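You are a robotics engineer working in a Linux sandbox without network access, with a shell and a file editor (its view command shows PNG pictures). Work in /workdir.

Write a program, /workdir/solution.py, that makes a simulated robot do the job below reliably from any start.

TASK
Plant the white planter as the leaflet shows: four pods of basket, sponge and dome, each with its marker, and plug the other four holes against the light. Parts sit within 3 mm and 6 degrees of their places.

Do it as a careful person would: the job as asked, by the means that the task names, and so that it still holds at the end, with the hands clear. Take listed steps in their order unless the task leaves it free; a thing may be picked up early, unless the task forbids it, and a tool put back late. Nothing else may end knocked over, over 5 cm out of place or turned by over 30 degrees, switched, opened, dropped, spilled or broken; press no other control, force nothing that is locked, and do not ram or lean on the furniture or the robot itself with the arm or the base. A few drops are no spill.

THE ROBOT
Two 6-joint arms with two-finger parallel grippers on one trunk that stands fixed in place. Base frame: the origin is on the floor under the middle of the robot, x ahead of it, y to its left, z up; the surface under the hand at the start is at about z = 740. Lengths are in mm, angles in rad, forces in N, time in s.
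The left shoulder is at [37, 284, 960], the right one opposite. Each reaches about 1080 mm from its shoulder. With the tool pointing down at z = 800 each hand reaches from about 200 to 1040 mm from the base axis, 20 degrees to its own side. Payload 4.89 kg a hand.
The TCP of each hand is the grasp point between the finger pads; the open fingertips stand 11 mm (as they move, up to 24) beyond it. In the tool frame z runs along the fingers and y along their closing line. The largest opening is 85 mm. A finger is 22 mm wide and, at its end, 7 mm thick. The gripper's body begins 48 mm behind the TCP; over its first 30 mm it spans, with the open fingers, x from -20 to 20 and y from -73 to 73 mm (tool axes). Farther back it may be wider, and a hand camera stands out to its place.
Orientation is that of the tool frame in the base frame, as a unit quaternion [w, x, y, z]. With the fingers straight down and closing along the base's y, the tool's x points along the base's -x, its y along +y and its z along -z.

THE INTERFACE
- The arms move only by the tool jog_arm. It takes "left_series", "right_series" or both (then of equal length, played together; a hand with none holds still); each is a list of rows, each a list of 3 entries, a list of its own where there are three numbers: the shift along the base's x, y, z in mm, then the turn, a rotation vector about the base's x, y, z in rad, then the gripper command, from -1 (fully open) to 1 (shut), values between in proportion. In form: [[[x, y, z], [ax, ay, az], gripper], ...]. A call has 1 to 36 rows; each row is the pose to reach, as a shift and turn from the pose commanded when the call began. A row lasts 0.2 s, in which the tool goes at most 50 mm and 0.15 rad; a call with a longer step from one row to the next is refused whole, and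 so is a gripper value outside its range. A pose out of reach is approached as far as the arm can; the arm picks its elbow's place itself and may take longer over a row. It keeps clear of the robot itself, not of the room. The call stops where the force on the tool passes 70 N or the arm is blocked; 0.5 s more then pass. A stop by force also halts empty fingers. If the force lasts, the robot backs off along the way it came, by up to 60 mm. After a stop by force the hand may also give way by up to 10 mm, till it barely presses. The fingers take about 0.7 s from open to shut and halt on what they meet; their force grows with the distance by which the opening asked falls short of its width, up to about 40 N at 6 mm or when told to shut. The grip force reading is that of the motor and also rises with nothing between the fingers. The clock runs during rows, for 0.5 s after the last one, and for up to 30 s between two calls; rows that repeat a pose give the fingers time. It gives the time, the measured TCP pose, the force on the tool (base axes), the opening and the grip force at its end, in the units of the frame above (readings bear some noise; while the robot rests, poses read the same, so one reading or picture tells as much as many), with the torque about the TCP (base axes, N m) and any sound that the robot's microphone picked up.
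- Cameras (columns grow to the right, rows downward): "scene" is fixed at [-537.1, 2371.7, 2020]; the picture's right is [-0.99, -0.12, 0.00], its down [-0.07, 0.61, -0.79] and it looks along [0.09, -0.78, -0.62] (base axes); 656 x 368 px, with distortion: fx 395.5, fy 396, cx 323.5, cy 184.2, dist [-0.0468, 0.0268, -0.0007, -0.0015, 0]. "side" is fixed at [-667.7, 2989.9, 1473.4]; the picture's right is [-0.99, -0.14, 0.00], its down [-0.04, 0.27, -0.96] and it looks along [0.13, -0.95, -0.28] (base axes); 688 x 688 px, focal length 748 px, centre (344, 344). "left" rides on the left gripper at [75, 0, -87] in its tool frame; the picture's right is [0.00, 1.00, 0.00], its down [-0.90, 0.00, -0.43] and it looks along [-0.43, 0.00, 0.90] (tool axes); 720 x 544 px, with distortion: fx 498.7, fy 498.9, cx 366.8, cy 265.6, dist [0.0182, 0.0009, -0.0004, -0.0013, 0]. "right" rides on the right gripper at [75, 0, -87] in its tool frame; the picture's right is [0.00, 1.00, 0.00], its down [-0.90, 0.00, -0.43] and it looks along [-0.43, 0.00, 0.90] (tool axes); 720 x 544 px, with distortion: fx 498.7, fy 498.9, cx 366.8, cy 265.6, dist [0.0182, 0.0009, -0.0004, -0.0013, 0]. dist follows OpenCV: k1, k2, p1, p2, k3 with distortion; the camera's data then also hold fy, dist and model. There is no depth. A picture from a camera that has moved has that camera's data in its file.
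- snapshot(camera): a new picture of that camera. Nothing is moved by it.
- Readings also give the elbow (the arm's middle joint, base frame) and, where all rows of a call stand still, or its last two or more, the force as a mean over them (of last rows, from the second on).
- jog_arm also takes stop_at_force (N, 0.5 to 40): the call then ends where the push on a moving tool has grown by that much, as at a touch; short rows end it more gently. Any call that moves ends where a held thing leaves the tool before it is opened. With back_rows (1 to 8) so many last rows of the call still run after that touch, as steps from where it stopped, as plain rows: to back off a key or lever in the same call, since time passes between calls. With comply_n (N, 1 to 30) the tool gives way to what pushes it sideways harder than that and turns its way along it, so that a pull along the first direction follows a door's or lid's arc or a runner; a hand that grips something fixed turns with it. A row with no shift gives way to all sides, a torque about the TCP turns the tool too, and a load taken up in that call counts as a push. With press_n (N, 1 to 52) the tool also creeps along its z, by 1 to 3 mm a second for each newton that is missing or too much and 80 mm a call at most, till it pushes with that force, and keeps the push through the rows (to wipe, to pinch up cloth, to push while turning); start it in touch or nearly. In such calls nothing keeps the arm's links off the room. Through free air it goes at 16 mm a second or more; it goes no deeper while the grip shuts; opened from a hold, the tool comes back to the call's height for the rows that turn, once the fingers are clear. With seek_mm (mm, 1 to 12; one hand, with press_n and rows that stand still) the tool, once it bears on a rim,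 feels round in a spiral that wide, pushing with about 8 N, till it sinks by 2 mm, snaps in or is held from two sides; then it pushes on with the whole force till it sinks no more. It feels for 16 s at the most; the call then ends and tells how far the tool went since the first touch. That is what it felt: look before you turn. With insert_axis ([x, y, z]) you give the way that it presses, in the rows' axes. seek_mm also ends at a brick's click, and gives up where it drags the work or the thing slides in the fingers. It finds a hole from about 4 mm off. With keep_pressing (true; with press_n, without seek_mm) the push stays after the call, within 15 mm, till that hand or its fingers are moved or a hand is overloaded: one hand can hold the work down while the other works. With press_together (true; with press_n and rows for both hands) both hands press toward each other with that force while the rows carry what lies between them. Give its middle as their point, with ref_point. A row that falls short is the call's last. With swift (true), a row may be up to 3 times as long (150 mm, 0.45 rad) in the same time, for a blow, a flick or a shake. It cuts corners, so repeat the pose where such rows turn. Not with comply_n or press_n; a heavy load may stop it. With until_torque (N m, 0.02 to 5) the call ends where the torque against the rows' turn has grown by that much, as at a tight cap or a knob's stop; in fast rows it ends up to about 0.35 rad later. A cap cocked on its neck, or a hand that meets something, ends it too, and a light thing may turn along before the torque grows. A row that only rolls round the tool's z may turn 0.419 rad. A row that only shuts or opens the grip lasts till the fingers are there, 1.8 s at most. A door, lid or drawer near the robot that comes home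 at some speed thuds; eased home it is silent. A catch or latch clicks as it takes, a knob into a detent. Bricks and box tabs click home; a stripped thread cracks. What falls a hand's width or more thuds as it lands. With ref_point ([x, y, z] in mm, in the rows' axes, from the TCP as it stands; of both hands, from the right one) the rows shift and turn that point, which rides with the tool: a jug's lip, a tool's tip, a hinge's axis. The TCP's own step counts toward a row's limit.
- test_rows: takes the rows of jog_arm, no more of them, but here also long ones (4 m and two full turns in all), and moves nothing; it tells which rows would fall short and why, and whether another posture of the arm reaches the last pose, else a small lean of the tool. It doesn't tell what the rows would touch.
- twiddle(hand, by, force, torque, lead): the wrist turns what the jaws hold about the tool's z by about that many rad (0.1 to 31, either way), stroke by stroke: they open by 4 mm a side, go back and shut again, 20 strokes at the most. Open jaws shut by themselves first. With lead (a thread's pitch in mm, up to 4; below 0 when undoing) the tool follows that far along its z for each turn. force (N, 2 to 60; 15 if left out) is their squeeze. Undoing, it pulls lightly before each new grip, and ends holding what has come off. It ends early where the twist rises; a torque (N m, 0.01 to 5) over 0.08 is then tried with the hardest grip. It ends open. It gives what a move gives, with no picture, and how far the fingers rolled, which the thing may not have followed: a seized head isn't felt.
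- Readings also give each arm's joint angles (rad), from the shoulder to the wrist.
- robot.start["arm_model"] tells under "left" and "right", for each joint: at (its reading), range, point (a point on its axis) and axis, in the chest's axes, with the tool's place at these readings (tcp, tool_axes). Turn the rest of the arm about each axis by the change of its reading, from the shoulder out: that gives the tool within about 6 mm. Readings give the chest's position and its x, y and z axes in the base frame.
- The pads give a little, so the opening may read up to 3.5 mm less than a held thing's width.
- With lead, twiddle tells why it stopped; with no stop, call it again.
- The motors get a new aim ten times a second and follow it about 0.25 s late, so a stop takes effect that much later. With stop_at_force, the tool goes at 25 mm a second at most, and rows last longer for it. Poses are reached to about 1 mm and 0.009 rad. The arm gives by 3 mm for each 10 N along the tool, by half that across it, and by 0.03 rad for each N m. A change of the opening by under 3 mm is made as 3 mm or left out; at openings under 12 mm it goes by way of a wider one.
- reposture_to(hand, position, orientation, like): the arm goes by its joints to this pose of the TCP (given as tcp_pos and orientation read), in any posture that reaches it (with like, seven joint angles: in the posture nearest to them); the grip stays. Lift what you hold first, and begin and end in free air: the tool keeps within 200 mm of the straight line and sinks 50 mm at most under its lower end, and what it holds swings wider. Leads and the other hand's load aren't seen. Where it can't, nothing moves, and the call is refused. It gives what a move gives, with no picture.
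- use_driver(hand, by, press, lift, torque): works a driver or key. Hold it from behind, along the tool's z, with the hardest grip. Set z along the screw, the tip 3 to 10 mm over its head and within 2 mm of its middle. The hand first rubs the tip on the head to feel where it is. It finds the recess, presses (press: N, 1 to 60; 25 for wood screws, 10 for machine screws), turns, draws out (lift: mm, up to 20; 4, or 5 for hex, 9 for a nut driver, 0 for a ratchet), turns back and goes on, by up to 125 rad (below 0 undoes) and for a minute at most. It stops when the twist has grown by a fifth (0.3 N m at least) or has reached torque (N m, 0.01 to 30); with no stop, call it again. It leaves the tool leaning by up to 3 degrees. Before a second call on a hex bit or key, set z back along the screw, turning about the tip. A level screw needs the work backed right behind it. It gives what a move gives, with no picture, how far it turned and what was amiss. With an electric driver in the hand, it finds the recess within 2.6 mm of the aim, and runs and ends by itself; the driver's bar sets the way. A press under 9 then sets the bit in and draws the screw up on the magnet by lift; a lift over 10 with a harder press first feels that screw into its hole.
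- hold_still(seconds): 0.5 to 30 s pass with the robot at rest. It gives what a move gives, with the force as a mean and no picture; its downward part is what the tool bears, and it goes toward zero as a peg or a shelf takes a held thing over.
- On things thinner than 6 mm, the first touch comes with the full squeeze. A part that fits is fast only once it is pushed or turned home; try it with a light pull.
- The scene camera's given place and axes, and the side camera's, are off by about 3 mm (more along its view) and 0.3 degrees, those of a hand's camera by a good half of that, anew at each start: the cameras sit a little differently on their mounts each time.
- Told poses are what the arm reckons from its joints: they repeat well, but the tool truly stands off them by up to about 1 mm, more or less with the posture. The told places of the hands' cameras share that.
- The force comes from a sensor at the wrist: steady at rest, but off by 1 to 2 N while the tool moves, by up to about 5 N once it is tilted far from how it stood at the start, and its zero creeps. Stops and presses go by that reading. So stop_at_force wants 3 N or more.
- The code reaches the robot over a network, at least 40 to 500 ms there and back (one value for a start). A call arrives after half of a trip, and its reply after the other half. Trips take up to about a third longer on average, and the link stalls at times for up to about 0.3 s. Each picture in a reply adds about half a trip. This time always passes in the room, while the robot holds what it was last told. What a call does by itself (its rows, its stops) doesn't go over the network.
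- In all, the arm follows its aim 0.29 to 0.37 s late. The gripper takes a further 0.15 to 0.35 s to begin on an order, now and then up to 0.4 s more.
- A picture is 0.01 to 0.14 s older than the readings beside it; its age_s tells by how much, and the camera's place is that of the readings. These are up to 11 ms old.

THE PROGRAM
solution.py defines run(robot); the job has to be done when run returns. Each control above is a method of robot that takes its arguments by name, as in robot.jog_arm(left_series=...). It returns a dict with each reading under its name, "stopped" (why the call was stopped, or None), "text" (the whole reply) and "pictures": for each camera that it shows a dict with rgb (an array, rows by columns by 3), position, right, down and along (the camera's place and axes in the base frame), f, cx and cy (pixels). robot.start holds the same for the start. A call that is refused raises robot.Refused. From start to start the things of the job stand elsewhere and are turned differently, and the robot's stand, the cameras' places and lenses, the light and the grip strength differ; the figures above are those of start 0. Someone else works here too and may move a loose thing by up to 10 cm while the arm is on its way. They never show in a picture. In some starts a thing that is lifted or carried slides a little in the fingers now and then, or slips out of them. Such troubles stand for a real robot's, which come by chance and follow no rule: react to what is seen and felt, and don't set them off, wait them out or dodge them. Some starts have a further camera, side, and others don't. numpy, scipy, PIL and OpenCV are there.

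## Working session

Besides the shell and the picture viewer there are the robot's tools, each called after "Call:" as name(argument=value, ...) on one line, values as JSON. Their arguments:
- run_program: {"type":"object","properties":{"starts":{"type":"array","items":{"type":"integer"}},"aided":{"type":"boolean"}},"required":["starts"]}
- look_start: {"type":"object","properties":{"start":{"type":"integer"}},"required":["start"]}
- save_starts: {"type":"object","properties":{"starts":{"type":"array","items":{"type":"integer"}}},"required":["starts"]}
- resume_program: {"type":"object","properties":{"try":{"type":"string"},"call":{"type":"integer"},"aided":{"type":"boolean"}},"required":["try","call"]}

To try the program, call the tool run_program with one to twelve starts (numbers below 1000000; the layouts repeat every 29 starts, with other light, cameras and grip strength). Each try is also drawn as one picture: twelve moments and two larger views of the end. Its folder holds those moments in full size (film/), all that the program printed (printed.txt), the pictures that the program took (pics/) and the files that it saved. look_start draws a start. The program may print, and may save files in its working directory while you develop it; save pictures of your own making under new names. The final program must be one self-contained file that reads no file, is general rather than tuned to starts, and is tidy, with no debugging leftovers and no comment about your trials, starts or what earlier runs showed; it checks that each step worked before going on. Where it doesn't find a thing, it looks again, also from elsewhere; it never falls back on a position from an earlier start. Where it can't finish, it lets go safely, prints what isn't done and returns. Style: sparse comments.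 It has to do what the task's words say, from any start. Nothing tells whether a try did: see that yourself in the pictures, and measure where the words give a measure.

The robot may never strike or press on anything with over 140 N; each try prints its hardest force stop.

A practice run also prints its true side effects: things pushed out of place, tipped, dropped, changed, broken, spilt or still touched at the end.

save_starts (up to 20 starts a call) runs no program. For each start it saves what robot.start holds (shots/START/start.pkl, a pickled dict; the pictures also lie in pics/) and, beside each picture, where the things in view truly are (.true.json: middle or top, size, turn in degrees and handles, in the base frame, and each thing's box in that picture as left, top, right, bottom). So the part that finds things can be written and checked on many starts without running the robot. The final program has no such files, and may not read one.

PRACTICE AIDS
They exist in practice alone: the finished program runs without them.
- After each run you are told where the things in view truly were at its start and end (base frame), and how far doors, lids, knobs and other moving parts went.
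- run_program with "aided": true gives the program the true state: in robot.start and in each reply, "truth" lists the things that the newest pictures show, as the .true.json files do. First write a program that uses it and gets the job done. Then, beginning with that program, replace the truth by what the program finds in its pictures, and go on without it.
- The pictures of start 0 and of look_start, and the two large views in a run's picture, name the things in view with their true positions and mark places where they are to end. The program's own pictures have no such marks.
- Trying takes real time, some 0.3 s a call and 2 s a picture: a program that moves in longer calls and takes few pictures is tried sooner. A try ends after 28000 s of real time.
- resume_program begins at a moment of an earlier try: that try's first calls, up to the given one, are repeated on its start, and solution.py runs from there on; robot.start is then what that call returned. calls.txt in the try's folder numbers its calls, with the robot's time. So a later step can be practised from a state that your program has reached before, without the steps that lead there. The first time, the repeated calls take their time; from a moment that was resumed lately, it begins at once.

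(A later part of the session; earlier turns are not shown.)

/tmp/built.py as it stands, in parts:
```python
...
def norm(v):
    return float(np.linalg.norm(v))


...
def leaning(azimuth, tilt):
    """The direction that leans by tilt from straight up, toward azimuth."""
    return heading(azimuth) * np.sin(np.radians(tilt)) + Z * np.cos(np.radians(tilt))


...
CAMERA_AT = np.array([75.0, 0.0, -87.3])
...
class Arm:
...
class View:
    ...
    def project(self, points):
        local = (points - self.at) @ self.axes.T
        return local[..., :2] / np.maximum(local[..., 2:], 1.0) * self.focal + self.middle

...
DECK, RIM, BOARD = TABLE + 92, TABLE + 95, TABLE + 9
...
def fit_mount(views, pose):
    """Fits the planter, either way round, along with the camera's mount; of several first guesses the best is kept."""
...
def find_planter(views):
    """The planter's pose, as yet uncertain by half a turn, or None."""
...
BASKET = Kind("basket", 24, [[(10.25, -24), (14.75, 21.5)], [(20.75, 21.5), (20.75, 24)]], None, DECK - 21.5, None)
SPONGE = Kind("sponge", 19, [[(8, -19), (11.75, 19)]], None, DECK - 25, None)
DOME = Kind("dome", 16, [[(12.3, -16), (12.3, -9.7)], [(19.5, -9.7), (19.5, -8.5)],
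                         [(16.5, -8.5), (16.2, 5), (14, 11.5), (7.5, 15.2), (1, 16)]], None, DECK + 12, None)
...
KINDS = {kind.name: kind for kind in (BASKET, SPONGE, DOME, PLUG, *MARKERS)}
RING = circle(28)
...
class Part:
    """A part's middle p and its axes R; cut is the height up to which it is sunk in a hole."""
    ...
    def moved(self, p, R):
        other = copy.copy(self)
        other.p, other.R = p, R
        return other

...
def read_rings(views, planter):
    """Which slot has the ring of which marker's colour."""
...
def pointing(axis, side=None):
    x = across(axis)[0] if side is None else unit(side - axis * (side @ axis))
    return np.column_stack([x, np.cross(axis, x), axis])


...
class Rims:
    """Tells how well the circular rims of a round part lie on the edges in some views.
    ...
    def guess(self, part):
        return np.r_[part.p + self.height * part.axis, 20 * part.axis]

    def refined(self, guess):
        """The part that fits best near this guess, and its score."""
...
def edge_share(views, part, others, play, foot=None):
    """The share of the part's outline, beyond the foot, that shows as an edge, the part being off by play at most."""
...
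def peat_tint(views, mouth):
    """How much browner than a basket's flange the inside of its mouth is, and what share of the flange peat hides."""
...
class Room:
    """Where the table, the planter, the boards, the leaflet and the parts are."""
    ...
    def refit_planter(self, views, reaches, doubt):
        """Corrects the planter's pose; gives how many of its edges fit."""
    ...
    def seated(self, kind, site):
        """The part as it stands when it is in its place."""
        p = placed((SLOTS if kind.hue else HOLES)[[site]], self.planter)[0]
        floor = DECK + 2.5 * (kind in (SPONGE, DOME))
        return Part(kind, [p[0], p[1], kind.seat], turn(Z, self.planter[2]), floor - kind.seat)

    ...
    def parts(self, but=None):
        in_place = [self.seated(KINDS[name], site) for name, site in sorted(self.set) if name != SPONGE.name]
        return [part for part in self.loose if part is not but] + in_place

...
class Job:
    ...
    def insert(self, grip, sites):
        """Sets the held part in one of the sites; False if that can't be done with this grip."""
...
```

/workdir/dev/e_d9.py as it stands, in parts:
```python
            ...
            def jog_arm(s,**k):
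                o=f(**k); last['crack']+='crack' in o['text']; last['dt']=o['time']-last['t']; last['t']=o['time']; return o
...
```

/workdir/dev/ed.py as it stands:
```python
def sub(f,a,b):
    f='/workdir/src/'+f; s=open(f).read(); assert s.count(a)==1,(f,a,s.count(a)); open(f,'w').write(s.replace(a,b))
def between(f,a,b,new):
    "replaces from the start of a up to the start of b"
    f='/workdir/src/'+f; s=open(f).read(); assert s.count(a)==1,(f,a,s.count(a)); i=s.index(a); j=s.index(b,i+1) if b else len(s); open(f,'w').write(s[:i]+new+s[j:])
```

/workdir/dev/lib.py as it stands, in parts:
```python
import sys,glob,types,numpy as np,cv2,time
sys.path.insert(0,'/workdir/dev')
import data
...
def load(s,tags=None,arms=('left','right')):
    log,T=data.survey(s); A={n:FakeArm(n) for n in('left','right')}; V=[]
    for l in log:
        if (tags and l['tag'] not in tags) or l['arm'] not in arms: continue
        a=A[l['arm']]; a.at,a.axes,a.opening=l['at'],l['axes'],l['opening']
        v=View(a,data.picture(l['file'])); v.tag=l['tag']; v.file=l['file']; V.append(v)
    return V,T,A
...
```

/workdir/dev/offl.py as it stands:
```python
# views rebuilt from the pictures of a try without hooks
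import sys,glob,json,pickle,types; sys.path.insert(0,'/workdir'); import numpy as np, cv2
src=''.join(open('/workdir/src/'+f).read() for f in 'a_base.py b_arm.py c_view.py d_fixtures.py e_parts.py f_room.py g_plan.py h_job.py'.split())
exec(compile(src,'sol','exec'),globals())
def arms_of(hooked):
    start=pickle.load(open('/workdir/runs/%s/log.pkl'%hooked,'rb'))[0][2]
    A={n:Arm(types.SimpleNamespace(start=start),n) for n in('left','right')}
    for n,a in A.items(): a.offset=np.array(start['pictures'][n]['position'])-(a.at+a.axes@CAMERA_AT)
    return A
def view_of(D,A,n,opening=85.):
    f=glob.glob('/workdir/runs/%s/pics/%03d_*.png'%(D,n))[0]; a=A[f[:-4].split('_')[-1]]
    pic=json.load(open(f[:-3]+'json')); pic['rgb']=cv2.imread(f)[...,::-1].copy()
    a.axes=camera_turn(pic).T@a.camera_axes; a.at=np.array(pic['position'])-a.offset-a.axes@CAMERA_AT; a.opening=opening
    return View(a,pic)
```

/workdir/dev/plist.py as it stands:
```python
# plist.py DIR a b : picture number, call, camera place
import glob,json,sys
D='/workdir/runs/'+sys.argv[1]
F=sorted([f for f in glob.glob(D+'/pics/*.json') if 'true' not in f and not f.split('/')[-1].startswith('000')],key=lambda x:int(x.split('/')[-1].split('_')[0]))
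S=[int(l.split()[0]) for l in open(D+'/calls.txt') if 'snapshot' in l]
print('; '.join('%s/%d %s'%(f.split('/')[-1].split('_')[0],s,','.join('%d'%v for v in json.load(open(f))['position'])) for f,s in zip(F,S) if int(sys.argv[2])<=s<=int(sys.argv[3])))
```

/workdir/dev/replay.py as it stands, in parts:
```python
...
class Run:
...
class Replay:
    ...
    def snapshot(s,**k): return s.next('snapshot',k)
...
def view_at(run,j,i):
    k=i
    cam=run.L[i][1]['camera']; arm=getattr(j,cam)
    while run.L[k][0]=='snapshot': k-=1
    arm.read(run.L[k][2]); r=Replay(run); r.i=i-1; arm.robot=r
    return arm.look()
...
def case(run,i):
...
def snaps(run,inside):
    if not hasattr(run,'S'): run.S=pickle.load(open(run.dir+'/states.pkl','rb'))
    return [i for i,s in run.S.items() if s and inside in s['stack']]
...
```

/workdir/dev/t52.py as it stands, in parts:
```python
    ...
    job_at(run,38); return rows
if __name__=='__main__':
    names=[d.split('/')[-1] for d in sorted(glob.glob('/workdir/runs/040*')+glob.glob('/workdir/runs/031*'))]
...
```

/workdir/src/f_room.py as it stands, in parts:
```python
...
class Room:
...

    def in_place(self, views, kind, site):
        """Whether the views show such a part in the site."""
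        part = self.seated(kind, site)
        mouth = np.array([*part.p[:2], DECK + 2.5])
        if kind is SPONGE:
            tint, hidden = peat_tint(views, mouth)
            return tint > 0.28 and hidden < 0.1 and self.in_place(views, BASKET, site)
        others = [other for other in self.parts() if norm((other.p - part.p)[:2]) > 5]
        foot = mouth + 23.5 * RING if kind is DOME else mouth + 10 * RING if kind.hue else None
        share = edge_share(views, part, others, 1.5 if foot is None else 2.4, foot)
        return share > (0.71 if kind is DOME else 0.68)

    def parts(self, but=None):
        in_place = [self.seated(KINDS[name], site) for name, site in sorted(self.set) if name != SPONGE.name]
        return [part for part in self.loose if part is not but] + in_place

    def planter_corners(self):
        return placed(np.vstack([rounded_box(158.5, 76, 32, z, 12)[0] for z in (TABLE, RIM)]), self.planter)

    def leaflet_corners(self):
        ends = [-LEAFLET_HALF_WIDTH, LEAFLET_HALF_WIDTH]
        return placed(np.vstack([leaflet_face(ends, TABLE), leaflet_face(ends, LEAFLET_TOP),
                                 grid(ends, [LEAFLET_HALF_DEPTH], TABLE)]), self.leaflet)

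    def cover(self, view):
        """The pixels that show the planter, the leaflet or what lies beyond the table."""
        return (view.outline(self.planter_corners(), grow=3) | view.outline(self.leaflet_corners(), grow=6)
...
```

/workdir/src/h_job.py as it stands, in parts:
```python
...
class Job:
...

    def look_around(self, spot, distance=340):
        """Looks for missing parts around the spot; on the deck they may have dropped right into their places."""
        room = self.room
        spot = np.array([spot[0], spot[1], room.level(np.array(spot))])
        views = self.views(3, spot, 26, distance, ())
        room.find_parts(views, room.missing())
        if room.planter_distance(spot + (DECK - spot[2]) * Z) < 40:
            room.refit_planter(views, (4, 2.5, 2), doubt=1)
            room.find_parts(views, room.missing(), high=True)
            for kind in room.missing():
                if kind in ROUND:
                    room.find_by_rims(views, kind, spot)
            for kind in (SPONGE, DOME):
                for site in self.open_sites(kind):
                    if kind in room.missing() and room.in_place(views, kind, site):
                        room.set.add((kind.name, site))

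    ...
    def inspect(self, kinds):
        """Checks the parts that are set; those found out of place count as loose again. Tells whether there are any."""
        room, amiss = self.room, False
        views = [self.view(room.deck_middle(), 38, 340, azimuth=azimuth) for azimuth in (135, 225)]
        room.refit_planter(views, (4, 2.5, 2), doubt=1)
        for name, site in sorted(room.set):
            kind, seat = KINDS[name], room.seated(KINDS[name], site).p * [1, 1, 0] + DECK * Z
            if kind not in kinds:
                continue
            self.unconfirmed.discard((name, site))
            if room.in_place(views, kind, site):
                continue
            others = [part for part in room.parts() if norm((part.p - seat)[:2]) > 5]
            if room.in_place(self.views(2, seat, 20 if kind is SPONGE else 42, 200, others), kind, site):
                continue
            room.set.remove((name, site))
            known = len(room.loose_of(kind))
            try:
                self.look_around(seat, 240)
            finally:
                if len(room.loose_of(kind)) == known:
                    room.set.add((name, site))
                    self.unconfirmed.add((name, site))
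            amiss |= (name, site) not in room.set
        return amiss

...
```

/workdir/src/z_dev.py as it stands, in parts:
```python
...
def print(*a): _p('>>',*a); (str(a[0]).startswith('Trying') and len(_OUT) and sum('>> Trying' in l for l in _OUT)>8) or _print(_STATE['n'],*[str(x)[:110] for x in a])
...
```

```bash
cd /workdir; python dev/plist.py 060_start434 0 60; python dev/plist.py 060_start434 380 900; cat src/c_view.py; sed -n 1,140p src/d_fixtures.py
```

```text
002/2 438,-279,1338; 004/4 541,-280,1333; 008/7 437,230,1337; 010/9 539,230,1333; 015/12 574,111,1118; 017/14 565,20,1112; 020/16 574,-71,1118; 024/19 460,-121,1190; 027/21 379,-286,1196; 029/23 491,-399,1212; 033/26 573,-71,1117; 036/28 564,20,1111; 039/30 573,110,1118; 043/33 463,102,1190; 046/35 382,266,1195; 048/37 494,379,1212; 051/39 415,342,914; 054/41 452,129,914; 058/44 448,251,937; 065/50 413,279,968; 068/52 473,138,1003; 075/58 453,251,914; 078/60 570,391,914
430/380 570,-294,899; 436/386 637,-404,945; 438/388 591,-195,965; 445/395 430,154,1100; 448/397 430,-115,1100; 450/399 381,-261,935; 452/401 560,-292,935; 455/404 451,-308,972; 462/411 543,-337,982; 464/413 648,-137,1035; 472/420 391,-335,936; 474/422 549,-244,936; 477/425 522,-307,972; 484/432 534,-417,983; 486/434 571,-73,1039; 494/441 462,-334,936; 496/443 621,-244,936; 499/446 596,-307,972; 506/453 606,-377,983; 508/455 625,5,1036; 515/462 534,-335,935; 518/464 691,-244,936; 521/467 668,-308,971; 528/474 640,-337,983; 530/476 551,66,1036; 537/483 430,153,1101; 539/485 430,-115,1100
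# ---------------------------------------------------------------- pictures

def ramp(values, low, high):
    return np.clip((values - low) / (high - low), 0, 1)


def blur(image, sigma):
    if sigma < 8:
        return cv2.GaussianBlur(image, (0, 0), sigma)
    small = cv2.resize(image, None, fx=0.125, fy=0.125, interpolation=cv2.INTER_AREA)
    return cv2.resize(cv2.GaussianBlur(small, (0, 0), sigma / 8), image.shape[::-1])


def surrounding(image, where):
    """The local mean of the image over these pixels."""
    weight = where.astype(np.float32)
    overall = (image * weight).sum() / (weight.sum() + 1)
    return (blur(image * weight, 24) + 1e-3 * overall) / (blur(weight, 24) + 1e-3)


def sample(image, pixels):
    """Interpolated values at these pixels, NaN outside the picture."""
    flat = pixels.reshape(-1, 2).astype(np.float32)
    padded = np.resize(flat, (-(-len(flat) // 1024), 1024, 2))
    values = cv2.remap(image, padded, None, cv2.INTER_LINEAR, borderValue=np.nan)
    return values.ravel()[:len(flat)].reshape(pixels.shape[:-1])


def known_mean(values, axis=None, default=np.nan):
    count = np.isfinite(values).sum(axis)
    return np.where(count > 0, np.nansum(values, axis) / np.maximum(count, 1), default)


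def box_corners(low, high):
    return np.array([[x, y, z] for x in (low[0], high[0]) for y in (low[1], high[1])
                     for z in (low[2], high[2])], float)


def finger_boxes(opening):
    """Boxes that hold the finger on the +y side: pad, backing, link."""
    inner, tip = opening / 2, finger_reach(opening)
    return [((-11, inner, tip - 38), (11, inner + 7.5, tip)),
            ((-11, inner, tip - 38), (11, inner + 14.5, tip - 6)),
            ((-14, max(inner - 4, 0), tip - 56), (14, inner + 27, tip - 36))]


class View:
    """One picture of a hand camera, freed of distortion, its colours taken relative to the table's wood."""

    def __init__(self, arm, picture):
        self.arm, self.tool = arm, (arm.at, arm.axes)
        self.focal = np.array([picture["f"], picture.get("fy", picture["f"])])
        self.middle = np.array([picture["cx"], picture["cy"]])
        lens = np.array([[self.focal[0], 0, self.middle[0]], [0, self.focal[1], self.middle[1]], [0, 0, 1]])
        rgb = cv2.undistort(picture["rgb"], lens, np.array(picture.get("dist", np.zeros(5)), float))
        self.told_at = arm.at + arm.axes @ CAMERA_AT
        self.told_axes = camera_turn(picture)
        self.mount(arm.mount_error)

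        self.hidden = np.ones(rgb.shape[:2], bool)
        self.hidden[4:-4, 4:-4] = False
        for side in (1, -1):
            for box in finger_boxes(arm.opening):
                self.hidden |= self.outline(arm.at + box_corners(*box) * [1, side, 1] @ arm.axes.T, grow=6)

        self.rgb = cv2.GaussianBlur(rgb.astype(np.float32), (0, 0), 0.7)
        red, green, blue = np.log(self.rgb + 2).transpose(2, 0, 1)
        warm, greenish = red - blue, 2 * green - red - blue
        if arm.wood is None:
            wood = ~self.hidden & (warm > np.percentile(warm[~self.hidden], 88) - 0.12)
            arm.wood = float(np.median(warm[wood])), float(np.median(greenish[wood]))
        self.pale, self.green = arm.wood[0] - warm, greenish - arm.wood[1]
        self.light = (red + green + blue) / 3
        wood = ~self.hidden & (abs(self.pale) < 0.19) & (abs(self.green) < 0.06)
        self.bright = self.light - surrounding(self.light, wood)
        self.paler = self.pale - surrounding(self.pale, wood)

    def mount(self, error):
        self.at = self.told_at + error[:3] @ self.told_axes
        self.axes = Rotation.from_rotvec(error[3:]).as_matrix() @ self.told_axes

    def project(self, points):
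        local = (points - self.at) @ self.axes.T
        return local[..., :2] / np.maximum(local[..., 2:], 1.0) * self.focal + self.middle

    def rays(self, pixels):
        flat = (pixels - self.middle) / self.focal
        return unit(np.concatenate([flat, np.ones_like(flat[..., :1])], axis=-1) @ self.axes)

    def on_level(self, pixels, z):
        rays = self.rays(pixels)
        return self.at + rays * ((z - self.at[2]) / rays[..., 2])[..., None]

    def outline(self, points, grow=0):
        """The pixels that the convex hull of these points covers, as far as it lies before the camera."""
        mask = np.zeros(self.hidden.shape, np.uint8)
        depth = (points - self.at) @ self.axes[2] - 25
        front, back = depth > 0, depth <= 0
        if not front.any():
            return mask > 0
        share = (depth[front, None] / (depth[front, None] - depth[back]))[..., None]
        cuts = (1 - share) * points[front, None] + share * points[back]
        hull = cv2.convexHull(self.project(np.vstack([points[front], *cuts])).round().astype(np.int32))
        cv2.fillConvexPoly(mask, hull, 1)
        if grow:
            cv2.polylines(mask, [hull], True, 1, 2 * grow)
        return mask > 0

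    def outlines(self, parts, grow=0):
        mask = np.zeros(self.hidden.shape, bool)
        for part in parts:
            for piece in part.pieces:
                mask |= self.outline(part.p + piece @ part.R.T, grow)
        return mask

    def seen(self, image, hidden=False):
        return np.where(self.hidden | hidden, np.nan, image).astype(np.float32)


def climb(score, start, spread, rounds=8, tries=120):
    """Random search for the highest score near start; score takes many guesses at once."""
    random = np.random.default_rng(0)
    best, spread = np.array(start, float), np.array(spread, float)
    for _ in range(rounds):
        guesses = best + random.standard_normal((tries, len(best))) * spread
        guesses[0] = best
        top = guesses[np.argsort(-score(guesses))[:tries // 8]]
        best = np.average(top, axis=0, weights=np.linspace(1, 0.1, len(top)) ** 2)
        spread = 0.35 * spread + 0.65 * top.std(axis=0)
    return best, float(score(best[None])[0])
# ---------------------------------------------------------------- planter, boards, leaflet

DECK, RIM, BOARD = TABLE + 92, TABLE + 95, TABLE + 9
HOLES = np.array([[u, v, DECK] for u in (-119, -47, 25, 97) for v in (-32, 32)], float)
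SLOTS = HOLES + 31 * X
HOLE_RADIUS, SLOT_RADIUS, RING_RADIUS = 16.0, 3.75, 9.5
TABLE_LENGTH, CELL = 1204.0, 4.0
GROUND = np.stack(np.meshgrid(np.arange(120, 1240, CELL), np.arange(-820, 820, CELL), indexing="ij"), axis=-1)


def placed(points, pose):
    """Points of a thing that stands at (x, y, yaw); for several poses, a set of points each."""
    x, y, yaw = np.moveaxis(np.asarray(pose, float), -1, 0)[..., None]
    c, s = np.cos(np.radians(yaw)), np.sin(np.radians(yaw))
    u, v, z = np.transpose(points)
    return np.stack([x + c * u - s * v, y + s * u + c * v, z + 0 * x], axis=-1)


def within(points, pose):
    """The points in the frame of a thing that stands at (x, y, yaw)."""
    return (points - [pose[0], pose[1], 0]) @ turn(Z, pose[2])


def rounded_box(half_u, half_v, corner, z, spacing):
    """Points around a box with round corners, and their outward normals."""
    points, normals = [], []
    for quarter in range(4):
        a, b = (half_u, half_v)[quarter % 2], (half_v, half_u)[quarter % 2]
        side = np.linspace(corner - b, b - corner, max(2, int(2 * (b - corner) / spacing)))
        bend = np.array([heading(t) for t in np.linspace(0, 90, int(1.6 * corner / spacing) + 2)[1:-1]])
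        bend = bend.reshape(-1, 3)
        spin = turn(Z, 90 * quarter).T
        points += [(a * X + side[:, None] * Y) @ spin, ([a - corner, b - corner, 0] + corner * bend) @ spin]
        normals += [np.tile(X @ spin, (len(side), 1)), bend @ spin]
    return np.vstack(points) + z * Z, np.vstack(normals)


def from_above(views, images, z):
    """The mean of the images over the level plane at this height."""
    points = np.dstack([GROUND, np.full(GROUND.shape[:2], z)])
    return known_mean(np.array([sample(image, view.project(points)) for view, image in zip(views, images)]), 0)


def locate(views, images, inside, outside, yaws, allowed=True):
    """Poses (x, y, yaw), best first, at which the images are high inside and low outside."""
    points = np.vstack([inside, outside])
    weights = np.r_[np.full(len(inside), 1 / len(inside)), np.full(len(outside), -1 / len(outside))]
    layers = {z: np.nan_to_num(from_above(views, images, z) - 0.5).astype(np.float32) for z in set(points[:, 2])}
    half = int(np.hypot(*points.T[:2]).max() / CELL) + 1
    found = []
    for yaw in yaws:
        cells = np.round(placed(points, (0, 0, yaw))[:, :2] / CELL).astype(int) + half
        score = 0
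        for z, layer in layers.items():
            kernel = np.zeros((2 * half + 1,) * 2, np.float32)
            np.add.at(kernel, tuple(cells.T), weights * (points[:, 2] == z))
            score = score + cv2.filter2D(layer, -1, kernel, borderType=cv2.BORDER_CONSTANT)
        score = np.where(allowed, score, -1)
        best = np.unravel_index(np.argmax(score), score.shape)
        found.append((score[best], *GROUND[best], yaw))

    def contrast(poses):
        at = placed(points, poses)
        values = np.array([sample(image, view.project(at)) for view, image in zip(views, images)])
        return known_mean(values, 0, 0.5) @ weights
    return climb(contrast, max(found)[1:], (3, 3, 1.5), rounds=5)


def deck_edges():
    """Points on the edges in the deck, their outward normals, and whether the outside is lighter (0: either)."""
    rim, rim_normals = rounded_box(154.7, 72, 32.5, RIM, 7)
    groups = [(rim, rim_normals, 1)]
    for hole, slot in zip(HOLES, SLOTS):
        groups += [(hole + HOLE_RADIUS * circle(24), circle(24), 0), (slot + SLOT_RADIUS * circle(8), circle(8), 1),
                   (slot + RING_RADIUS * circle(16), circle(16), -1)]
    return (np.vstack([g[0] for g in groups]), np.vstack([g[1] for g in groups]),
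            np.concatenate([np.full(len(g[0]), g[2]) for g in groups]))


EDGE_POINTS, EDGE_NORMALS, EDGE_SENSE = deck_edges()


def find_edges(view, image, pose, reach):
    """The deck's edges that show within reach of their places: their numbers and pixels."""
    steps = np.linspace(-reach, reach, 25)
    lines = EDGE_POINTS[:, None] + steps[:, None] * EDGE_NORMALS[:, None]
    profile = sample(image, view.project(placed(lines.reshape(-1, 3), pose))).reshape(len(lines), -1)
    whole = np.isfinite(profile).all(axis=1)
    slope = np.gradient(np.nan_to_num(profile), steps, axis=1)
    slope = np.where(EDGE_SENSE[:, None] == 0, abs(slope), slope * EDGE_SENSE[:, None])
    peak = slope.argmax(axis=1)
    near = (abs(np.arange(25) - peak[:, None]) * (steps[1] - steps[0]) < 1.1) * np.maximum(slope, 0) ** 2
    shift = near @ steps / np.maximum(near.sum(axis=1), 1e-9)
    strong = slope.max(axis=1) * norm(view.at[2] - DECK) / 300 > 0.09 * np.nan_to_num(profile).mean(axis=1) + 1.5
    index = np.flatnonzero(whole & strong & (peak > 1) & (peak < 23))
    points = EDGE_POINTS[index] + shift[index, None] * EDGE_NORMALS[index]
    return index, view.project(placed(points, pose))


def fit_planter(views, pose, reaches=(8, 4, 2.5, 2), calibrate=False, covered=None, doubt=50.0):
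    """Moves the pose, and if asked the camera's mount, onto the edges. Also gives how many of them fit."""
    covered = covered or [False] * len(views)
    images = [view.seen(view.rgb.max(axis=2), mask) for view, mask in zip(views, covered)]
    state = np.r_[pose, views[0].arm.mount_error] if calibrate else np.array(pose, float)
    spread = np.array([doubt, doubt, doubt / 3, 1.2, 1.2, 2.2, 0.002, 0.002, 0.002])[:len(state)]
    expected = np.r_[pose, np.zeros(6)][:len(state)]

    def misses(state):
        result = []
        for view, (index, pixels) in zip(views, edges):
            if calibrate:
                view.mount(state[3:])
            off = view.on_level(pixels, EDGE_POINTS[index, 2]) - placed(EDGE_POINTS[index], state[:3])
            result.append((off * placed(EDGE_NORMALS[index], (0, 0, state[2]))).sum(axis=1))
        return np.concatenate(result)

    for reach in reaches:
        edges = [find_edges(view, image, state[:3], reach) for view, image in zip(views, images)]
        for _ in range(4):
            miss = misses(state)
            slopes = np.column_stack([(misses(state + step) - miss) * 1e3 for step in np.diag(spread) * 1e-3])
            weight = 0.5 / (1 + (miss / (0.2 * reach)) ** 2) ** 2
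            normal = slopes.T @ (slopes * weight[:, None]) + np.eye(len(state))
            state = state - spread * np.linalg.solve(normal, slopes.T @ (miss * weight) + (state - expected) / spread)
    miss = misses(state)
    if calibrate:
        views[0].arm.mount_error = state[3:]
    return state[:3], int((abs(miss) < 0.6).sum())


def fit_mount(views, pose):
    """Fits the planter, either way round, along with the camera's mount; of several first guesses the best is kept."""
    arm, fits = views[0].arm, []

    def mount(error):
        arm.mount_error = error
        for view in views:
            view.mount(error)

    for flip, guess in itertools.product((0, 180), np.vstack([np.zeros(6), 3 * np.eye(3, 6), -3 * np.eye(3, 6)])):
```

```bash
cd /workdir; cat dev/lib.py | head -30; nproc; cat > dev/t70.py <<'EOF'
import sys; sys.path.insert(0,'/workdir/dev')
from offl import *
start=pickle.load(open('/workdir/shots/434/start.pkl','rb'))
A={n:Arm(types.SimpleNamespace(start=start),n) for n in('left','right')}
for n,a in A.items(): a.offset=np.array(start['pictures'][n]['position'])-(a.at+a.axes@CAMERA_AT)
D='060_start434'
V=[view_of(D,A,n) for n in (2,4,8,10)]
pose=find_planter(V)
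C=[view_of(D,A,n) for n in (15,17,20)]
pose,c=fit_mount(C,pose); print(pose,c,C[0].arm.name)
col=read_rings(C,pose); print(col)
r=Room.__new__(Room); r.planter=pose; r.loose=[]; r.set={(k,s) for k in('basket','sponge','dome') for s in col.values()}
def feats(r,views,site):
    part=r.seated(DOME,site); rims=Rims(views,DOME)
    f,s=rims.refined(rims.guess(part))
    others=[o for o in r.parts() if norm((o.p-part.p)[:2])>5]; mouth=np.array([*part.p[:2],DECK+2.5]); foot=mouth+23.5*RING
    up=edge_share(views,part,others,2.4,foot)
    ck=[]
    for az in range(0,360,45):
        ax=leaning(az,12); q=part.moved(part.p+4*Z,pointing(ax))
        ck.append(edge_share(views,q,others,2.4,foot))
    return 'site %d rims d%s t%.1f s%.2f | up %.2f cocked %.2f'%(site,(f.p-part.p).round(1),f.tilt,s,up,max(ck))
if __name__=='__main__':
  for pair in((357,359),(445,448),(537,539)):
    views=[view_of(D,A,n) for n in pair]; r.refit_planter(views,(4,2.5,2),doubt=1)
    for s in col.values(): print(pair,feats(r,views,s))
EOF
python dev/t70.py
```

```text
import sys,glob,types,numpy as np,cv2,time
sys.path.insert(0,'/workdir/dev')
import data
src=''.join(open(f).read()+'\n' for f in sorted(glob.glob('/workdir/src/[a-y]_*.py')))
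open('/tmp/built.py','w').write(src)
exec(compile(src,'/tmp/built.py','exec'),globals())
class FakeArm:
    def __init__(s,name): s.name=name; s.mount_error=np.zeros(6); s.wood=None; s.sign=1 if name=='left' else -1
def load(s,tags=None,arms=('left','right')):
    log,T=data.survey(s); A={n:FakeArm(n) for n in('left','right')}; V=[]
    for l in log:
        if (tags and l['tag'] not in tags) or l['arm'] not in arms: continue
        a=A[l['arm']]; a.at,a.axes,a.opening=l['at'],l['axes'],l['opening']
        v=View(a,data.picture(l['file'])); v.tag=l['tag']; v.file=l['file']; V.append(v)
    return V,T,A
def truth(T,name): return [t for t in T if t['name']==name]
def sheet(ims,cols,path='/workdir/pics/m.png',scale=1):
    ims=[cv2.cvtColor(i,cv2.COLOR_GRAY2RGB) if i.ndim==2 else i for i in ims]
    ims=[cv2.resize(i,None,fx=scale,fy=scale,interpolation=cv2.INTER_AREA if scale<1 else cv2.INTER_CUBIC) for i in ims]
    while len(ims)%cols: ims.append(ims[0]*0)
    cv2.imwrite(path,np.vstack([np.hstack(ims[i:i+cols]) for i in range(0,len(ims),cols)])[:,:,::-1])
def u8(a,lo,hi): return (np.nan_to_num(np.clip((a-lo)/(hi-lo),0,1),nan=.5)*255).astype(np.uint8)
def setup(s):
    V,T,A=load(s); over=[v for v in V if v.tag.startswith('over')]
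    pose=find_planter(over)
    cal={n:[v for v in V if v.tag=='cal' and v.arm.name==n] for n in A}
    pose=max((fit_planter(cal['right'],pose+[0,0,f]) for f in(0,180)),key=lambda f:f[1])[0]
    for n in A:
        pose=fit_planter(cal[n],pose,calibrate=True)[0]
    for v in V: v.mount(v.arm.mount_error)
2
[589.52835462  19.61301232  98.90723532] 959 right
{'basil marker': 0, 'dill marker': 3, 'thyme marker': 4, 'mint marker': 7}
(357, 359) site 0 rims d[-1.6  0.6 -1. ] t3.7 s0.77 | up 0.73 cocked 0.88
(357, 359) site 3 rims d[-0.7  0.8 -0.5] t4.4 s0.86 | up 0.90 cocked 0.63
(357, 359) site 4 rims d[ 0.   1.2 -0.6] t4.7 s0.83 | up 0.96 cocked 0.58
(357, 359) site 7 rims d[-1.   0.7 -0.2] t5.1 s0.87 | up 0.82 cocked 0.66
(445, 448) site 0 rims d[-1.8  0.9 -0.7] t3.9 s0.76 | up 0.72 cocked 0.90
(445, 448) site 3 rims d[-0.9  0.8 -0.4] t4.4 s0.88 | up 0.91 cocked 0.61
(445, 448) site 4 rims d[ 1.  -0.5 -1. ] t3.6 s0.83 | up 0.91 cocked 0.66
(445, 448) site 7 rims d[-1.1  0.7 -0.1] t4.8 s0.87 | up 0.78 cocked 0.65
(537, 539) site 0 rims d[-1.7  1.  -1.5] t5.4 s0.71 | up 0.68 cocked 0.84
(537, 539) site 3 rims d[-0.8  1.  -1.5] t5.1 s0.77 | up 0.87 cocked 0.62
(537, 539) site 4 rims d[-0.4  0.3  0.5] t3.0 s0.81 | up 0.92 cocked 0.60
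(537, 539) site 7 rims d[-1.2 -0.  -0.6] t5.3 s0.86 | up 0.84 cocked 0.66
```

```bash
cd /workdir; cat > solution.py <<'EOF'
import numpy as np
def run(robot):
    def show(tag, s):
        r = robot.snapshot(camera="right")
        print(tag, (s["stopped"] or "")[:60], *[s["right_" + k] for k in ("tcp_pos", "force", "grip_width", "gripper_force")], s["text"].partition("heard")[2][:20],
              [(t["name"][4:], t["centre"], t["tilt"]) for t in r.get("truth", []) if t["name"] in("pod dome", "pod basket") and abs(t["centre"][0]-639)+abs(t["centre"][1]+94) < 20])
    g = 1 - 34.1 / 42.5
    show("seek", robot.jog_arm(right_series=[[[0, 0, 0], [0, 0, 0], g]] * 3, press_n=8, seek_mm=4, insert_axis=[0, 0, -1]))
    show("open", robot.jog_arm(right_series=[[[0, 0, 0], [0, 0, 0], -0.1]] * 3))
    show("up", robot.jog_arm(right_series=[[[0, 0, 10 * i], [0, 0, 0], -0.1] for i in range(1, 5)]))
EOF
```

```text
(no output)
```

Call:
resume_program(try="060_start434", call=256, aided=true)

```text
start 434: the program ran to its end; ended at 602 s after 6 calls; force stops 0; side effects: none; picture: runs/064_start434/film.png
truly, at the start (base frame, mm): white planter middle [590.0, 19.0, 787.0], turned 99.0 degrees; pod basket middle [444.0, 186.0, 755.0], turned 12.0 degrees; sown peat sponge middle [451.0, 326.0, 768.0], turned -90.0 degrees; pod dome middle [410.0, -189.0, 760.0], turned -176.0 degrees; hole plug middle [440.0, -275.0, 759.0], turned 67.0 degrees; basil marker middle [451.0, -384.0, 794.0], turned -90.0 degrees; pod basket middle [523.0, 251.0, 773.0], turned -90.0 degrees; sown peat sponge middle [523.0, 326.0, 768.0], turned -90.0 degrees; pod dome middle [491.0, -184.0, 756.0], turned -87.0 degrees; hole plug middle [523.0, -317.0,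 759.0], turned -65.0 degrees; dill marker middle [523.0, -384.0, 794.0], turned -90.0 degrees; pod basket middle [595.0, 251.0, 773.0], turned -90.0 degrees; sown peat sponge middle [611.0, 383.0, 750.0], turned -38.0 degrees; pod dome middle [614.0, -188.0, 757.0], turned -101.0 degrees; hole plug middle [595.0, -317.0, 759.0], turned -40.0 degrees; thyme marker middle [595.0, -384.0, 794.0], turned -90.0 degrees
truly, at the end (base frame, mm): white planter middle [590.0, 19.0, 787.0], turned 99.0 degrees; pod basket middle [640.0, -95.0, 810.0], turned 69.0 degrees; sown peat sponge middle [544.0, 111.0, 807.0], turned -111.0 degrees; basil marker middle [451.0, -384.0, 794.0], turned -90.0 degrees; pod basket middle [544.0, 110.0, 810.0], turned -111.0 degrees; sown peat sponge middle [619.0, 49.0, 807.0], turned -111.0 degrees; pod dome middle [566.0, -32.0, 844.0], turned -156.0 degrees; hole plug middle [523.0, -317.0, 759.0], turned -65.0 degrees; dill marker middle [523.0, -384.0, 794.0], turned -90.0 degrees; pod basket middle [618.0, 49.0, 810.0], turned -112.0 degrees; sown peat sponge middle [640.0, -95.0, 807.0], turned 169.0 degrees; pod dome middle [640.0, -94.0, 844.0], turned 169.0 degrees; hole plug middle [595.0, -317.0, 759.0], turned -40.0 degrees; thyme marker middle [595.0, -384.0, 794.0], turned -90.0 degrees; pod basket middle [566.0, -32.0, 810.0], turned -127.0 degrees; sown peat sponge middle [567.0, -31.0, 807.0], turned -126.0 degrees
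seek stopped in row 3 (right hand): it sank and bears again, or i [639.3, -95.1, 857.9] [0.4, -0.2, 0.1] 33.6 2.5  [('basket', [640.0, -95.0, 810.0], 0), ('dome', [640.0, -95.0, 844.0], 0)]
open  [639.4, -94.9, 857.9] [0.5, 0.0, -0.1] 47.1 0.1  [('basket', [640.0, -95.0, 810.0], 0), ('dome', [640.0, -94.0, 844.0], 0)]
up  [639.4, -94.9, 898.0] [0.7, 0.1, -0.2] 47.1 0.0  [('basket', [640.0, -95.0, 810.0], 0), ('dome', [640.0, -94.0, 844.0], 0)]
```

```bash
cd /workdir; cat src/g_plan.py | sed -n 95,235p; cat dev/ed.py
```

```text
# fits: whether it can be set in its place so; cost: how much less sure a hold it is.
# The thin dome cracks in a firm grip, so the fingers are set a little under its width and pushed down over it.
Grip = namedtuple("Grip", "piece height width depth ask flat fits cost")
GRIPS = {"basket": [Grip(1, 22.75, 41.5, 9, 36, False, True, 0), Grip(1, 22.8, 41.5, 0.5, 36, False, True, 14),
                    Grip(0, -14, 23, 8, 19, False, False, 1), Grip(None, 0, 48, 8, 43, False, False, 4)],
         "sponge": [Grip(0, 14, 23.5, 9, 20, False, True, 0), Grip(0, -10, 19, 8, 15.5, False, False, 1),
                    Grip(None, 0, 38, 6, 33, False, False, 3)],
         "dome": [Grip(2, 1.5, 32.4, 7, None, False, True, 0), Grip(1, -9, 38.5, 7, 40.5, False, False, 1)],
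         "plug": [Grip(2, 6, 3, 4.9, 0, True, True, 0), Grip(1, -2.5, 39.5, 6, 35, False, False, 1),
                  Grip(0, -7.5, 27, 2.8, 23, False, False, 1)],
         "marker": [Grip(3, 34, 3, 9, 0, True, True, 0), Grip(2, 8, 5, 4, 0, False, True, 2),
                    Grip(0, -29, 6.5, 6.5, 0, False, False, 7)]}
MAX_DROP = {"basket": 17, "sponge": 30, "dome": 2, "plug": 2, "marker": 16}
Plan = namedtuple("Plan", "cost grip p R opening site")
Placing = namedtuple("Placing", "cost site p R")


def family(kind):
    return kind.name.split()[-1]


@functools.cache
def grasps(name):
    """The tool poses, in the part's frame, at which the pads meet nothing but the gripped piece."""
    pieces, found = pieces_of(KINDS[name], -99), []
    for grip in GRIPS[family(KINDS[name])]:
        tip, by_ends = finger_reach(grip.width), grip.piece is None
        rest = np.vstack([np.zeros((0, 3))] + [piece for i, piece in enumerate(pieces) if grip.piece not in (i, None)])
        leans = (-90, 90) if by_ends else range(-180, 180, 10)
        for azimuth, lean in itertools.product((0, 180) if grip.flat else range(0, 360, 15), leans):
            R = tool_axes(-leaning(azimuth, lean), lean * Z if by_ends else heading(azimuth + 90))
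            for aside, share in itertools.product((0, -5, 5, -8, 8), (1, 0.7, 0.45)):
                p = grip.height * Z - R @ [aside, 0, tip - share * grip.depth]
                x, y, z = ((rest - p) @ R).T
                if not ((abs(y) > grip.width / 2 - 0.5) & (abs(x) < 13) & (z < tip + 2) | (z < -44)).any():
                    found.append((grip.cost + 2 * (1 - share) + (aside / 7) ** 2, grip, lean, p, R))
    return found


def in_hand(part, p, R):
    """The part in the frame of a tool at this pose."""
    return Part(part.kind, (part.p - p) @ R, R.T @ part.R)


def release_opening(grip):
    return max(grip.width + 9, 16)


def plan_placing(room, arm, held, grip, sites, parts):
    """The best tool pose for letting the held part go in one of the sites, or None."""
    kind, options = held.kind, []
    hand = hand_spheres(release_opening(grip))
    lowest = ((hand[:, :3] - held.p) @ held.axis - hand[:, 3]).min()
    least = max(0, RIM + 1 - (kind.seat + lowest))
    drops = np.arange(least, MAX_DROP[family(kind)] + 0.1, 5 if kind.hue and not grip.flat else 99)
    if angle(held.axis, -Z) > MAX_TOOL_TILT:
        return None
    for site, yaw, drop in itertools.product(sites, (0, 180) if grip.flat else range(0, 360, 15), drops):
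        seated = room.seated(kind, site)
        R = turn(Z, yaw) @ seated.R @ held.R.T
        p = seated.p + drop * Z - R @ held.p
        if arm.reaches(p, R) and arm.reaches(p + 70 * Z, R):
            cost = drop / (8 if kind.hue else 25) + (arm.posture(p, R).twist / 110) ** 2
            cost += 3 * (bool(kind.hue) and grip.flat and yaw == 180) + (R[:, 2] @ unit(arm.base - p) + 0.5) * 0.6
            options.append(Placing(cost, site, p, R))
    for option in sorted(options, key=lambda option: option.cost):
        p, R = option.p, option.R
        gaps = clearance(room, arm, [(p, R), (p + 30 * Z, R), (p - 45 * R[:, 2], R)], release_opening(grip), parts)
        if gaps[0] > 0.5 and min(gaps[1:]) > 9:
            return option
    return None


def plan_grasp(room, arm, part, sites, tries):
    """The best way to take the part so that it can be set in a site or, failing that, laid down better."""
    parts, placings, best, options = room.parts(but=part), {}, None, []
    whim = np.random.default_rng(tries).normal(size=3) * min(tries, 3) / 2
    if not part.kind.plate and part.tilt > 1:
        part = part.moved(part.p, pointing(part.axis, Z))
    for cost, grip, lean, p, R in grasps(part.kind.name):
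        p, R = part.p + part.R @ p, part.R @ R
        tilt = np.degrees(np.arccos(np.clip(-R[2, 2], -1, 1)))
        if tilt < (23 if grip.ask is None else MAX_TOOL_TILT - 8):
            direct = grip.fits and abs(lean) < MAX_TOOL_TILT
            cost += (tilt / (20 if grip.ask is None else 45)) ** 2 + 3 * R[2, 1] ** 2
            cost += (lean / 45) ** 2 if direct else 9 + abs(lean) / 30 + 4 * (part.kind is PLUG and abs(lean) > 130)
            options.append((cost + 0.25 * (1 + R[0, 0]) + whim @ (R[:, 0] + R[:, 2]), grip, lean, p, R, direct))
    for cost, grip, lean, p, R, direct in sorted(options, key=lambda option: option[0]):
        if best and cost > best.cost - 0.2:
            break
        back = p - 40 * R[:, 2]
        if not (arm.reaches(p, R) and arm.reaches(back, R) and arm.reaches(p + 55 * Z, R)):
            continue
        cost += 0.3 * (arm.posture(p, R).twist / 110) ** 2
        site = None
        if direct:
            held = in_hand(part, p, R)
            key = (grip.height, lean, round(held.p[0]), round(held.p[2]), grip.flat and held.R[0, 0] > 0)
            if key not in placings:
                placings[key] = plan_placing(room, arm, held, grip, sites, parts)
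            cost, site = (cost + placings[key].cost, placings[key].site) if placings[key] else (cost + 9, None)
        openings = [(0, max(grip.width + 15, 24)), (0.8, max(grip.width + 9, 14))]
        for extra, opening in [(0, grip.width)] if grip.ask is None else openings:
            if best and cost + extra > best.cost:
                break
            lower = finger_reach(grip.width) - finger_reach(opening)
            gaps = clearance(room, arm, [(p + (lower - d) * R[:, 2], R) for d in (0, 8, 20, 40)], opening, parts)
            total = cost + extra + max(0, 5 - gaps.min()) ** 2 / 5
            if gaps.min() > 0.2 and gaps[-1] > 5 and (best is None or total < best.cost):
                touch = 1.5 * (grip.depth <= 4 and gaps[0] < 2)
                best = Plan(total, grip, p - touch * Z, R, opening, site)
    return best


def plan_drag(room, arm, part):
    """The pose at which the shut fingers bear on a part that is hemmed in, and the shift that frees it; or None."""
    parts, points, presses, shifts = room.parts(but=part), part.points(), [], []
    spot = part.p + (32 * part.axis if part.kind.hue else 6 * Z)

    def free(p, R):
        poses = [(p, R), (p - 50 * R[:, 2], R)]
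        return all(arm.reaches(*pose) for pose in poses) and (clearance(room, arm, poses, 0, parts) > [1, 6]).all()

    leans = [(0, 0), *itertools.product(range(0, 360, 30), (12, 24, 36))]
    for (azimuth, lean), yaw, aside in itertools.product(leans, (0, 90, 180, 270), (0, 6)):
        R = tool_axes(-leaning(azimuth, lean), heading(azimuth + yaw))
        edge = [11 * np.sign(round(R[2, 0], 1)), 7 * np.sign(round(R[2, 1], 1)), -finger_reach(0)]
        p = spot + aside * heading(azimuth) + R @ edge
        if free(p, R):
            presses.append((lean / 10 + aside / 2 + abs(arm.posture(p, R).twist) / 100, p, R))
    least = min(room.space_around(points, parts), 3) - 1.5
    for azimuth in range(0, 360, 15):
        for length in range(10, 201, 10):
            shift = length * heading(azimuth)
            space = room.space_around(points + shift, parts)
            if space < least:
                break
            shifts += [(length / 10 - min(space, 45), shift)] * (length > 20)
    options = [(cost + extra, p, R, shift) for cost, p, R in presses for extra, shift in shifts]
    for _, p, R, shift in sorted(options, key=lambda option: option[0])[:3000]:
        if all(free(q, R) for q in np.linspace(p + shift, p, int(norm(shift) / 15) + 1)):
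def sub(f,a,b):
    f='/workdir/src/'+f; s=open(f).read(); assert s.count(a)==1,(f,a,s.count(a)); open(f,'w').write(s.replace(a,b))
def between(f,a,b,new):
    "replaces from the start of a up to the start of b"
    f='/workdir/src/'+f; s=open(f).read(); assert s.count(a)==1,(f,a,s.count(a)); i=s.index(a); j=s.index(b,i+1) if b else len(s); open(f,'w').write(s[:i]+new+s[j:])
```

```bash
cd /workdir; python - <<'EOF'
import sys; sys.path.insert(0,'dev')
from ed import *
between('f_room.py','    def in_place(self, views, kind, site):','    def parts(self, but=None):','''    def in_place(self, views, kind, site):
        """Whether the views show such a part in the site."""
        part = self.seated(kind, site)
        mouth = np.array([*part.p[:2], DECK + 2.5])
        if kind is SPONGE:
            tint, hidden = peat_tint(views, mouth)
            return tint > 0.28 and hidden < 0.1 and self.in_place(views, BASKET, site)
        if kind is DOME:
            dome = self.dome_on(views, site)
            return dome is not None and dome.tilt < 1
        play, foot = (2.4, mouth + 10 * RING) if kind.hue else (1.5, None)
        return edge_share(views, part, self.parts_beside(part.p), play, foot) > 0.68

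    def dome_on(self, views, site):
        """The dome that the views show in the site, seated or cocked on the basket's rim; None if they show none."""
        seated = self.seated(DOME, site)
        domes = [seated] + [Part(DOME, seated.p + 4 * Z, pointing(leaning(azimuth, 12)))
                            for azimuth in range(0, 360, 30)]
        foot = np.array([*seated.p[:2], DECK + 2.5]) + 23.5 * RING
        shares = [edge_share(views, dome, self.parts_beside(seated.p), 2.4, foot) for dome in domes]
        return domes[np.argmax(shares)] if max(shares) > 0.71 else None

    def parts_beside(self, spot):
        return [part for part in self.parts() if norm((part.p - spot)[:2]) > 5]

''')
sub('h_job.py','''            others = [part for part in room.parts() if norm((part.p - seat)[:2]) > 5]
            if room.in_place(self.views(2, seat, 20 if kind is SPONGE else 42, 200, others), kind, site):
''','''            close = self.views(2, seat, 20 if kind is SPONGE else 42, 200, room.parts_beside(seat))
            if room.in_place(close, kind, site):
''')
EOF
cat > dev/t71.py <<'EOF'
import sys,glob,time; sys.path.insert(0,'/workdir/dev')
from replay import *
import replay
out=[]
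for d in sorted(glob.glob('/workdir/runs/04[0-3]_*'))[int(sys.argv[1])::2]:
    name=d.split('/')[-1]
    try: run=Run(name); S=snaps(run,'inspect')
    except Exception as e: continue
    S=[i for i in S if any(k=='dome' for k,_ in run.S[i]['set']) and 'look_around' not in run.S[i]['stack']]
    far=[i for i in S if 'views' not in run.S[i]['stack']]
    pairs=[far[k:k+2] for k in range(0,len(far)-1,2)]
    for ks in pairs[:1]+pairs[1:][-1:]:
        j,arm,_=case(run,ks[0]); V=[view_at(run,j,k) for k in ks]; r=j.room
        r.refit_planter(V,(4,2.5,2),doubt=1)
        for k,s in r.set:
            if k!='dome': continue
            t=time.time(); seated=r.seated(DOME,s); foot=np.array([*seated.p[:2],DECK+2.5])+23.5*RING; O=r.parts_beside(seated.p)
            up=edge_share(V,seated,O,2.4,foot)
            ck=max(edge_share(V,Part(DOME,seated.p+4*Z,pointing(leaning(a,12))),O,2.4,foot) for a in range(0,360,30))
            out.append((up,ck,time.time()-t))
            if ck>up-0.04 or up<0.71: print(name,ks,s,'%.2f %.2f'%(up,ck))
out=np.array(out); print(len(out),np.percentile(out[:,0]-out[:,1],[0,1,5,25,50]).round(2),out[:,2].mean())
EOF
(timeout 550 python dev/t71.py 0 > /tmp/a.txt 2>&1 &  timeout 550 python dev/t71.py 1 > /tmp/b.txt 2>&1; wait); tail -20 /tmp/a.txt /tmp/b.txt 2>/dev/null || (tail -n 20 /tmp/a.txt; tail -n 20 /tmp/b.txt)
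```

```text
040_start163 [329, 331] 0 0.84 0.84
040_start163 [505, 507] 0 0.81 0.78
041_start173 [285, 287] 4 0.57 0.80
043_start187 [311, 313] 4 0.70 0.56
043_start191 [397, 399] 0 0.74 0.70
043_start191 [632, 634] 0 0.79 0.82
043_start220 [381, 383] 0 0.74 0.75
043_start220 [612, 614] 0 0.75 0.83
176 [-0.23 -0.04  0.05  0.2   0.28] 0.34732800451191986
040_start158 [315, 317] 0 0.79 0.80
040_start158 [492, 494] 0 0.77 0.76
040_start162 [376, 378] 0 0.68 0.70
040_start162 [573, 575] 0 0.78 0.82
041_start166 [281, 283] 3 0.52 0.90
041_start168 [361, 363] 0 0.77 0.74
041_start168 [534, 536] 0 0.78 0.77
041_start170 [310, 312] 0 0.81 0.78
042_start175 [486, 488] 0 0.76 0.76
042_start179 [325, 327] 3 0.82 0.80
042_start179 [325, 327] 7 0.33 0.87
042_start181 [302, 304] 0 0.80 0.78
042_start181 [570, 572] 0 0.73 0.80
043_start197 [479, 481] 0 0.84 0.83
043_start211 [333, 335] 0 0.73 0.76
166 [-0.54 -0.18  0.01  0.19  0.27] 0.35818113332771395
```

```bash
cd /workdir; for r in 041_start173 041_start166 042_start179; do grep -h "in_place dome" runs/$r/dev.txt | head -5 | tr '\n' ';' | cut -c1-400; echo; done; cat > dev/t72.py <<'EOF'
import sys,glob,time; sys.path.insert(0,'/workdir/dev')
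from replay import *
import replay
ims=[]
for d in sorted(glob.glob('/workdir/runs/0[345][0-9]_*')):
    name=d.split('/')[-1]
    if name<'036': continue
    try: run=Run(name); S=snaps(run,'inspect')
    except Exception as e: continue
    S=[i for i in S if any(k=='dome' for k,_ in run.S[i]['set']) and 'look_around' not in run.S[i]['stack'] and 'views' in run.S[i]['stack']]
    for ks in [S[k:k+2] for k in range(0,len(S)-1,2)]:
        j,arm,_=case(run,ks[0]); V=[view_at(run,j,k) for k in ks]; r=j.room
        k,s=min(r.set,key=lambda ks_:(ks_[0]!='dome')*1e-3+sum(norm(v.project(r.seated(KINDS[ks_[0]],ks_[1]).p*[1,1,0]+DECK*Z)-v.middle) for v in V))
        if k!='dome': continue
        seated=r.seated(DOME,s); foot=np.array([*seated.p[:2],DECK+2.5])+23.5*RING; O=r.parts_beside(seated.p)
        up=edge_share(V,seated,O,2.4,foot)
        ck=max(edge_share(V,Part(DOME,seated.p+4*Z,pointing(leaning(a,12))),O,2.4,foot) for a in range(0,360,30))
        print(name,ks,s,'%.2f %.2f'%(up,ck))
EOF
timeout 500 python dev/t72.py
```

```text
[287 682] in_place dome 0 True 0.81 ;[287 682] in_place dome 3 True 0.89 ;[287 682] in_place dome 4 False 0.57 ;[291 690] in_place dome 4 False 0.36 ;[297 702] in_place dome 7 True 0.89 ;

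[283 632] in_place dome 0 True 0.93 ;[283 632] in_place dome 3 False 0.52 ;[287 639] in_place dome 3 False 0.34 ;[293 651] in_place dome 4 True 0.85 ;[293 651] in_place dome 7 True 0.99 ;

[327 747] in_place dome 0 True 0.94 ;[327 747] in_place dome 3 True 0.82 ;[327 747] in_place dome 4 True 0.84 ;[327 747] in_place dome 7 False 0.33 ;[331 755] in_place dome 7 False 0.3 ;

040_start162 [380, 382] 0 0.97 0.53
041_start166 [285, 287] 3 0.34 0.86
041_start171 [492, 494] 3 0.94 0.64
041_start173 [289, 291] 4 0.36 0.90
042_start176 [460, 462] 3 0.69 0.64
042_start176 [483, 485] 3 0.70 0.65
042_start176 [506, 508] 3 0.70 0.63
042_start179 [329, 331] 7 0.30 0.89
042_start184 [479, 481] 7 0.80 0.66
043_start187 [315, 317] 4 0.87 0.43
050_start300 [760, 762] 7 0.79 0.65
051_start302 [756, 758] 0 0.90 0.56
051_start303 [607, 609] 0 0.93 0.55
```

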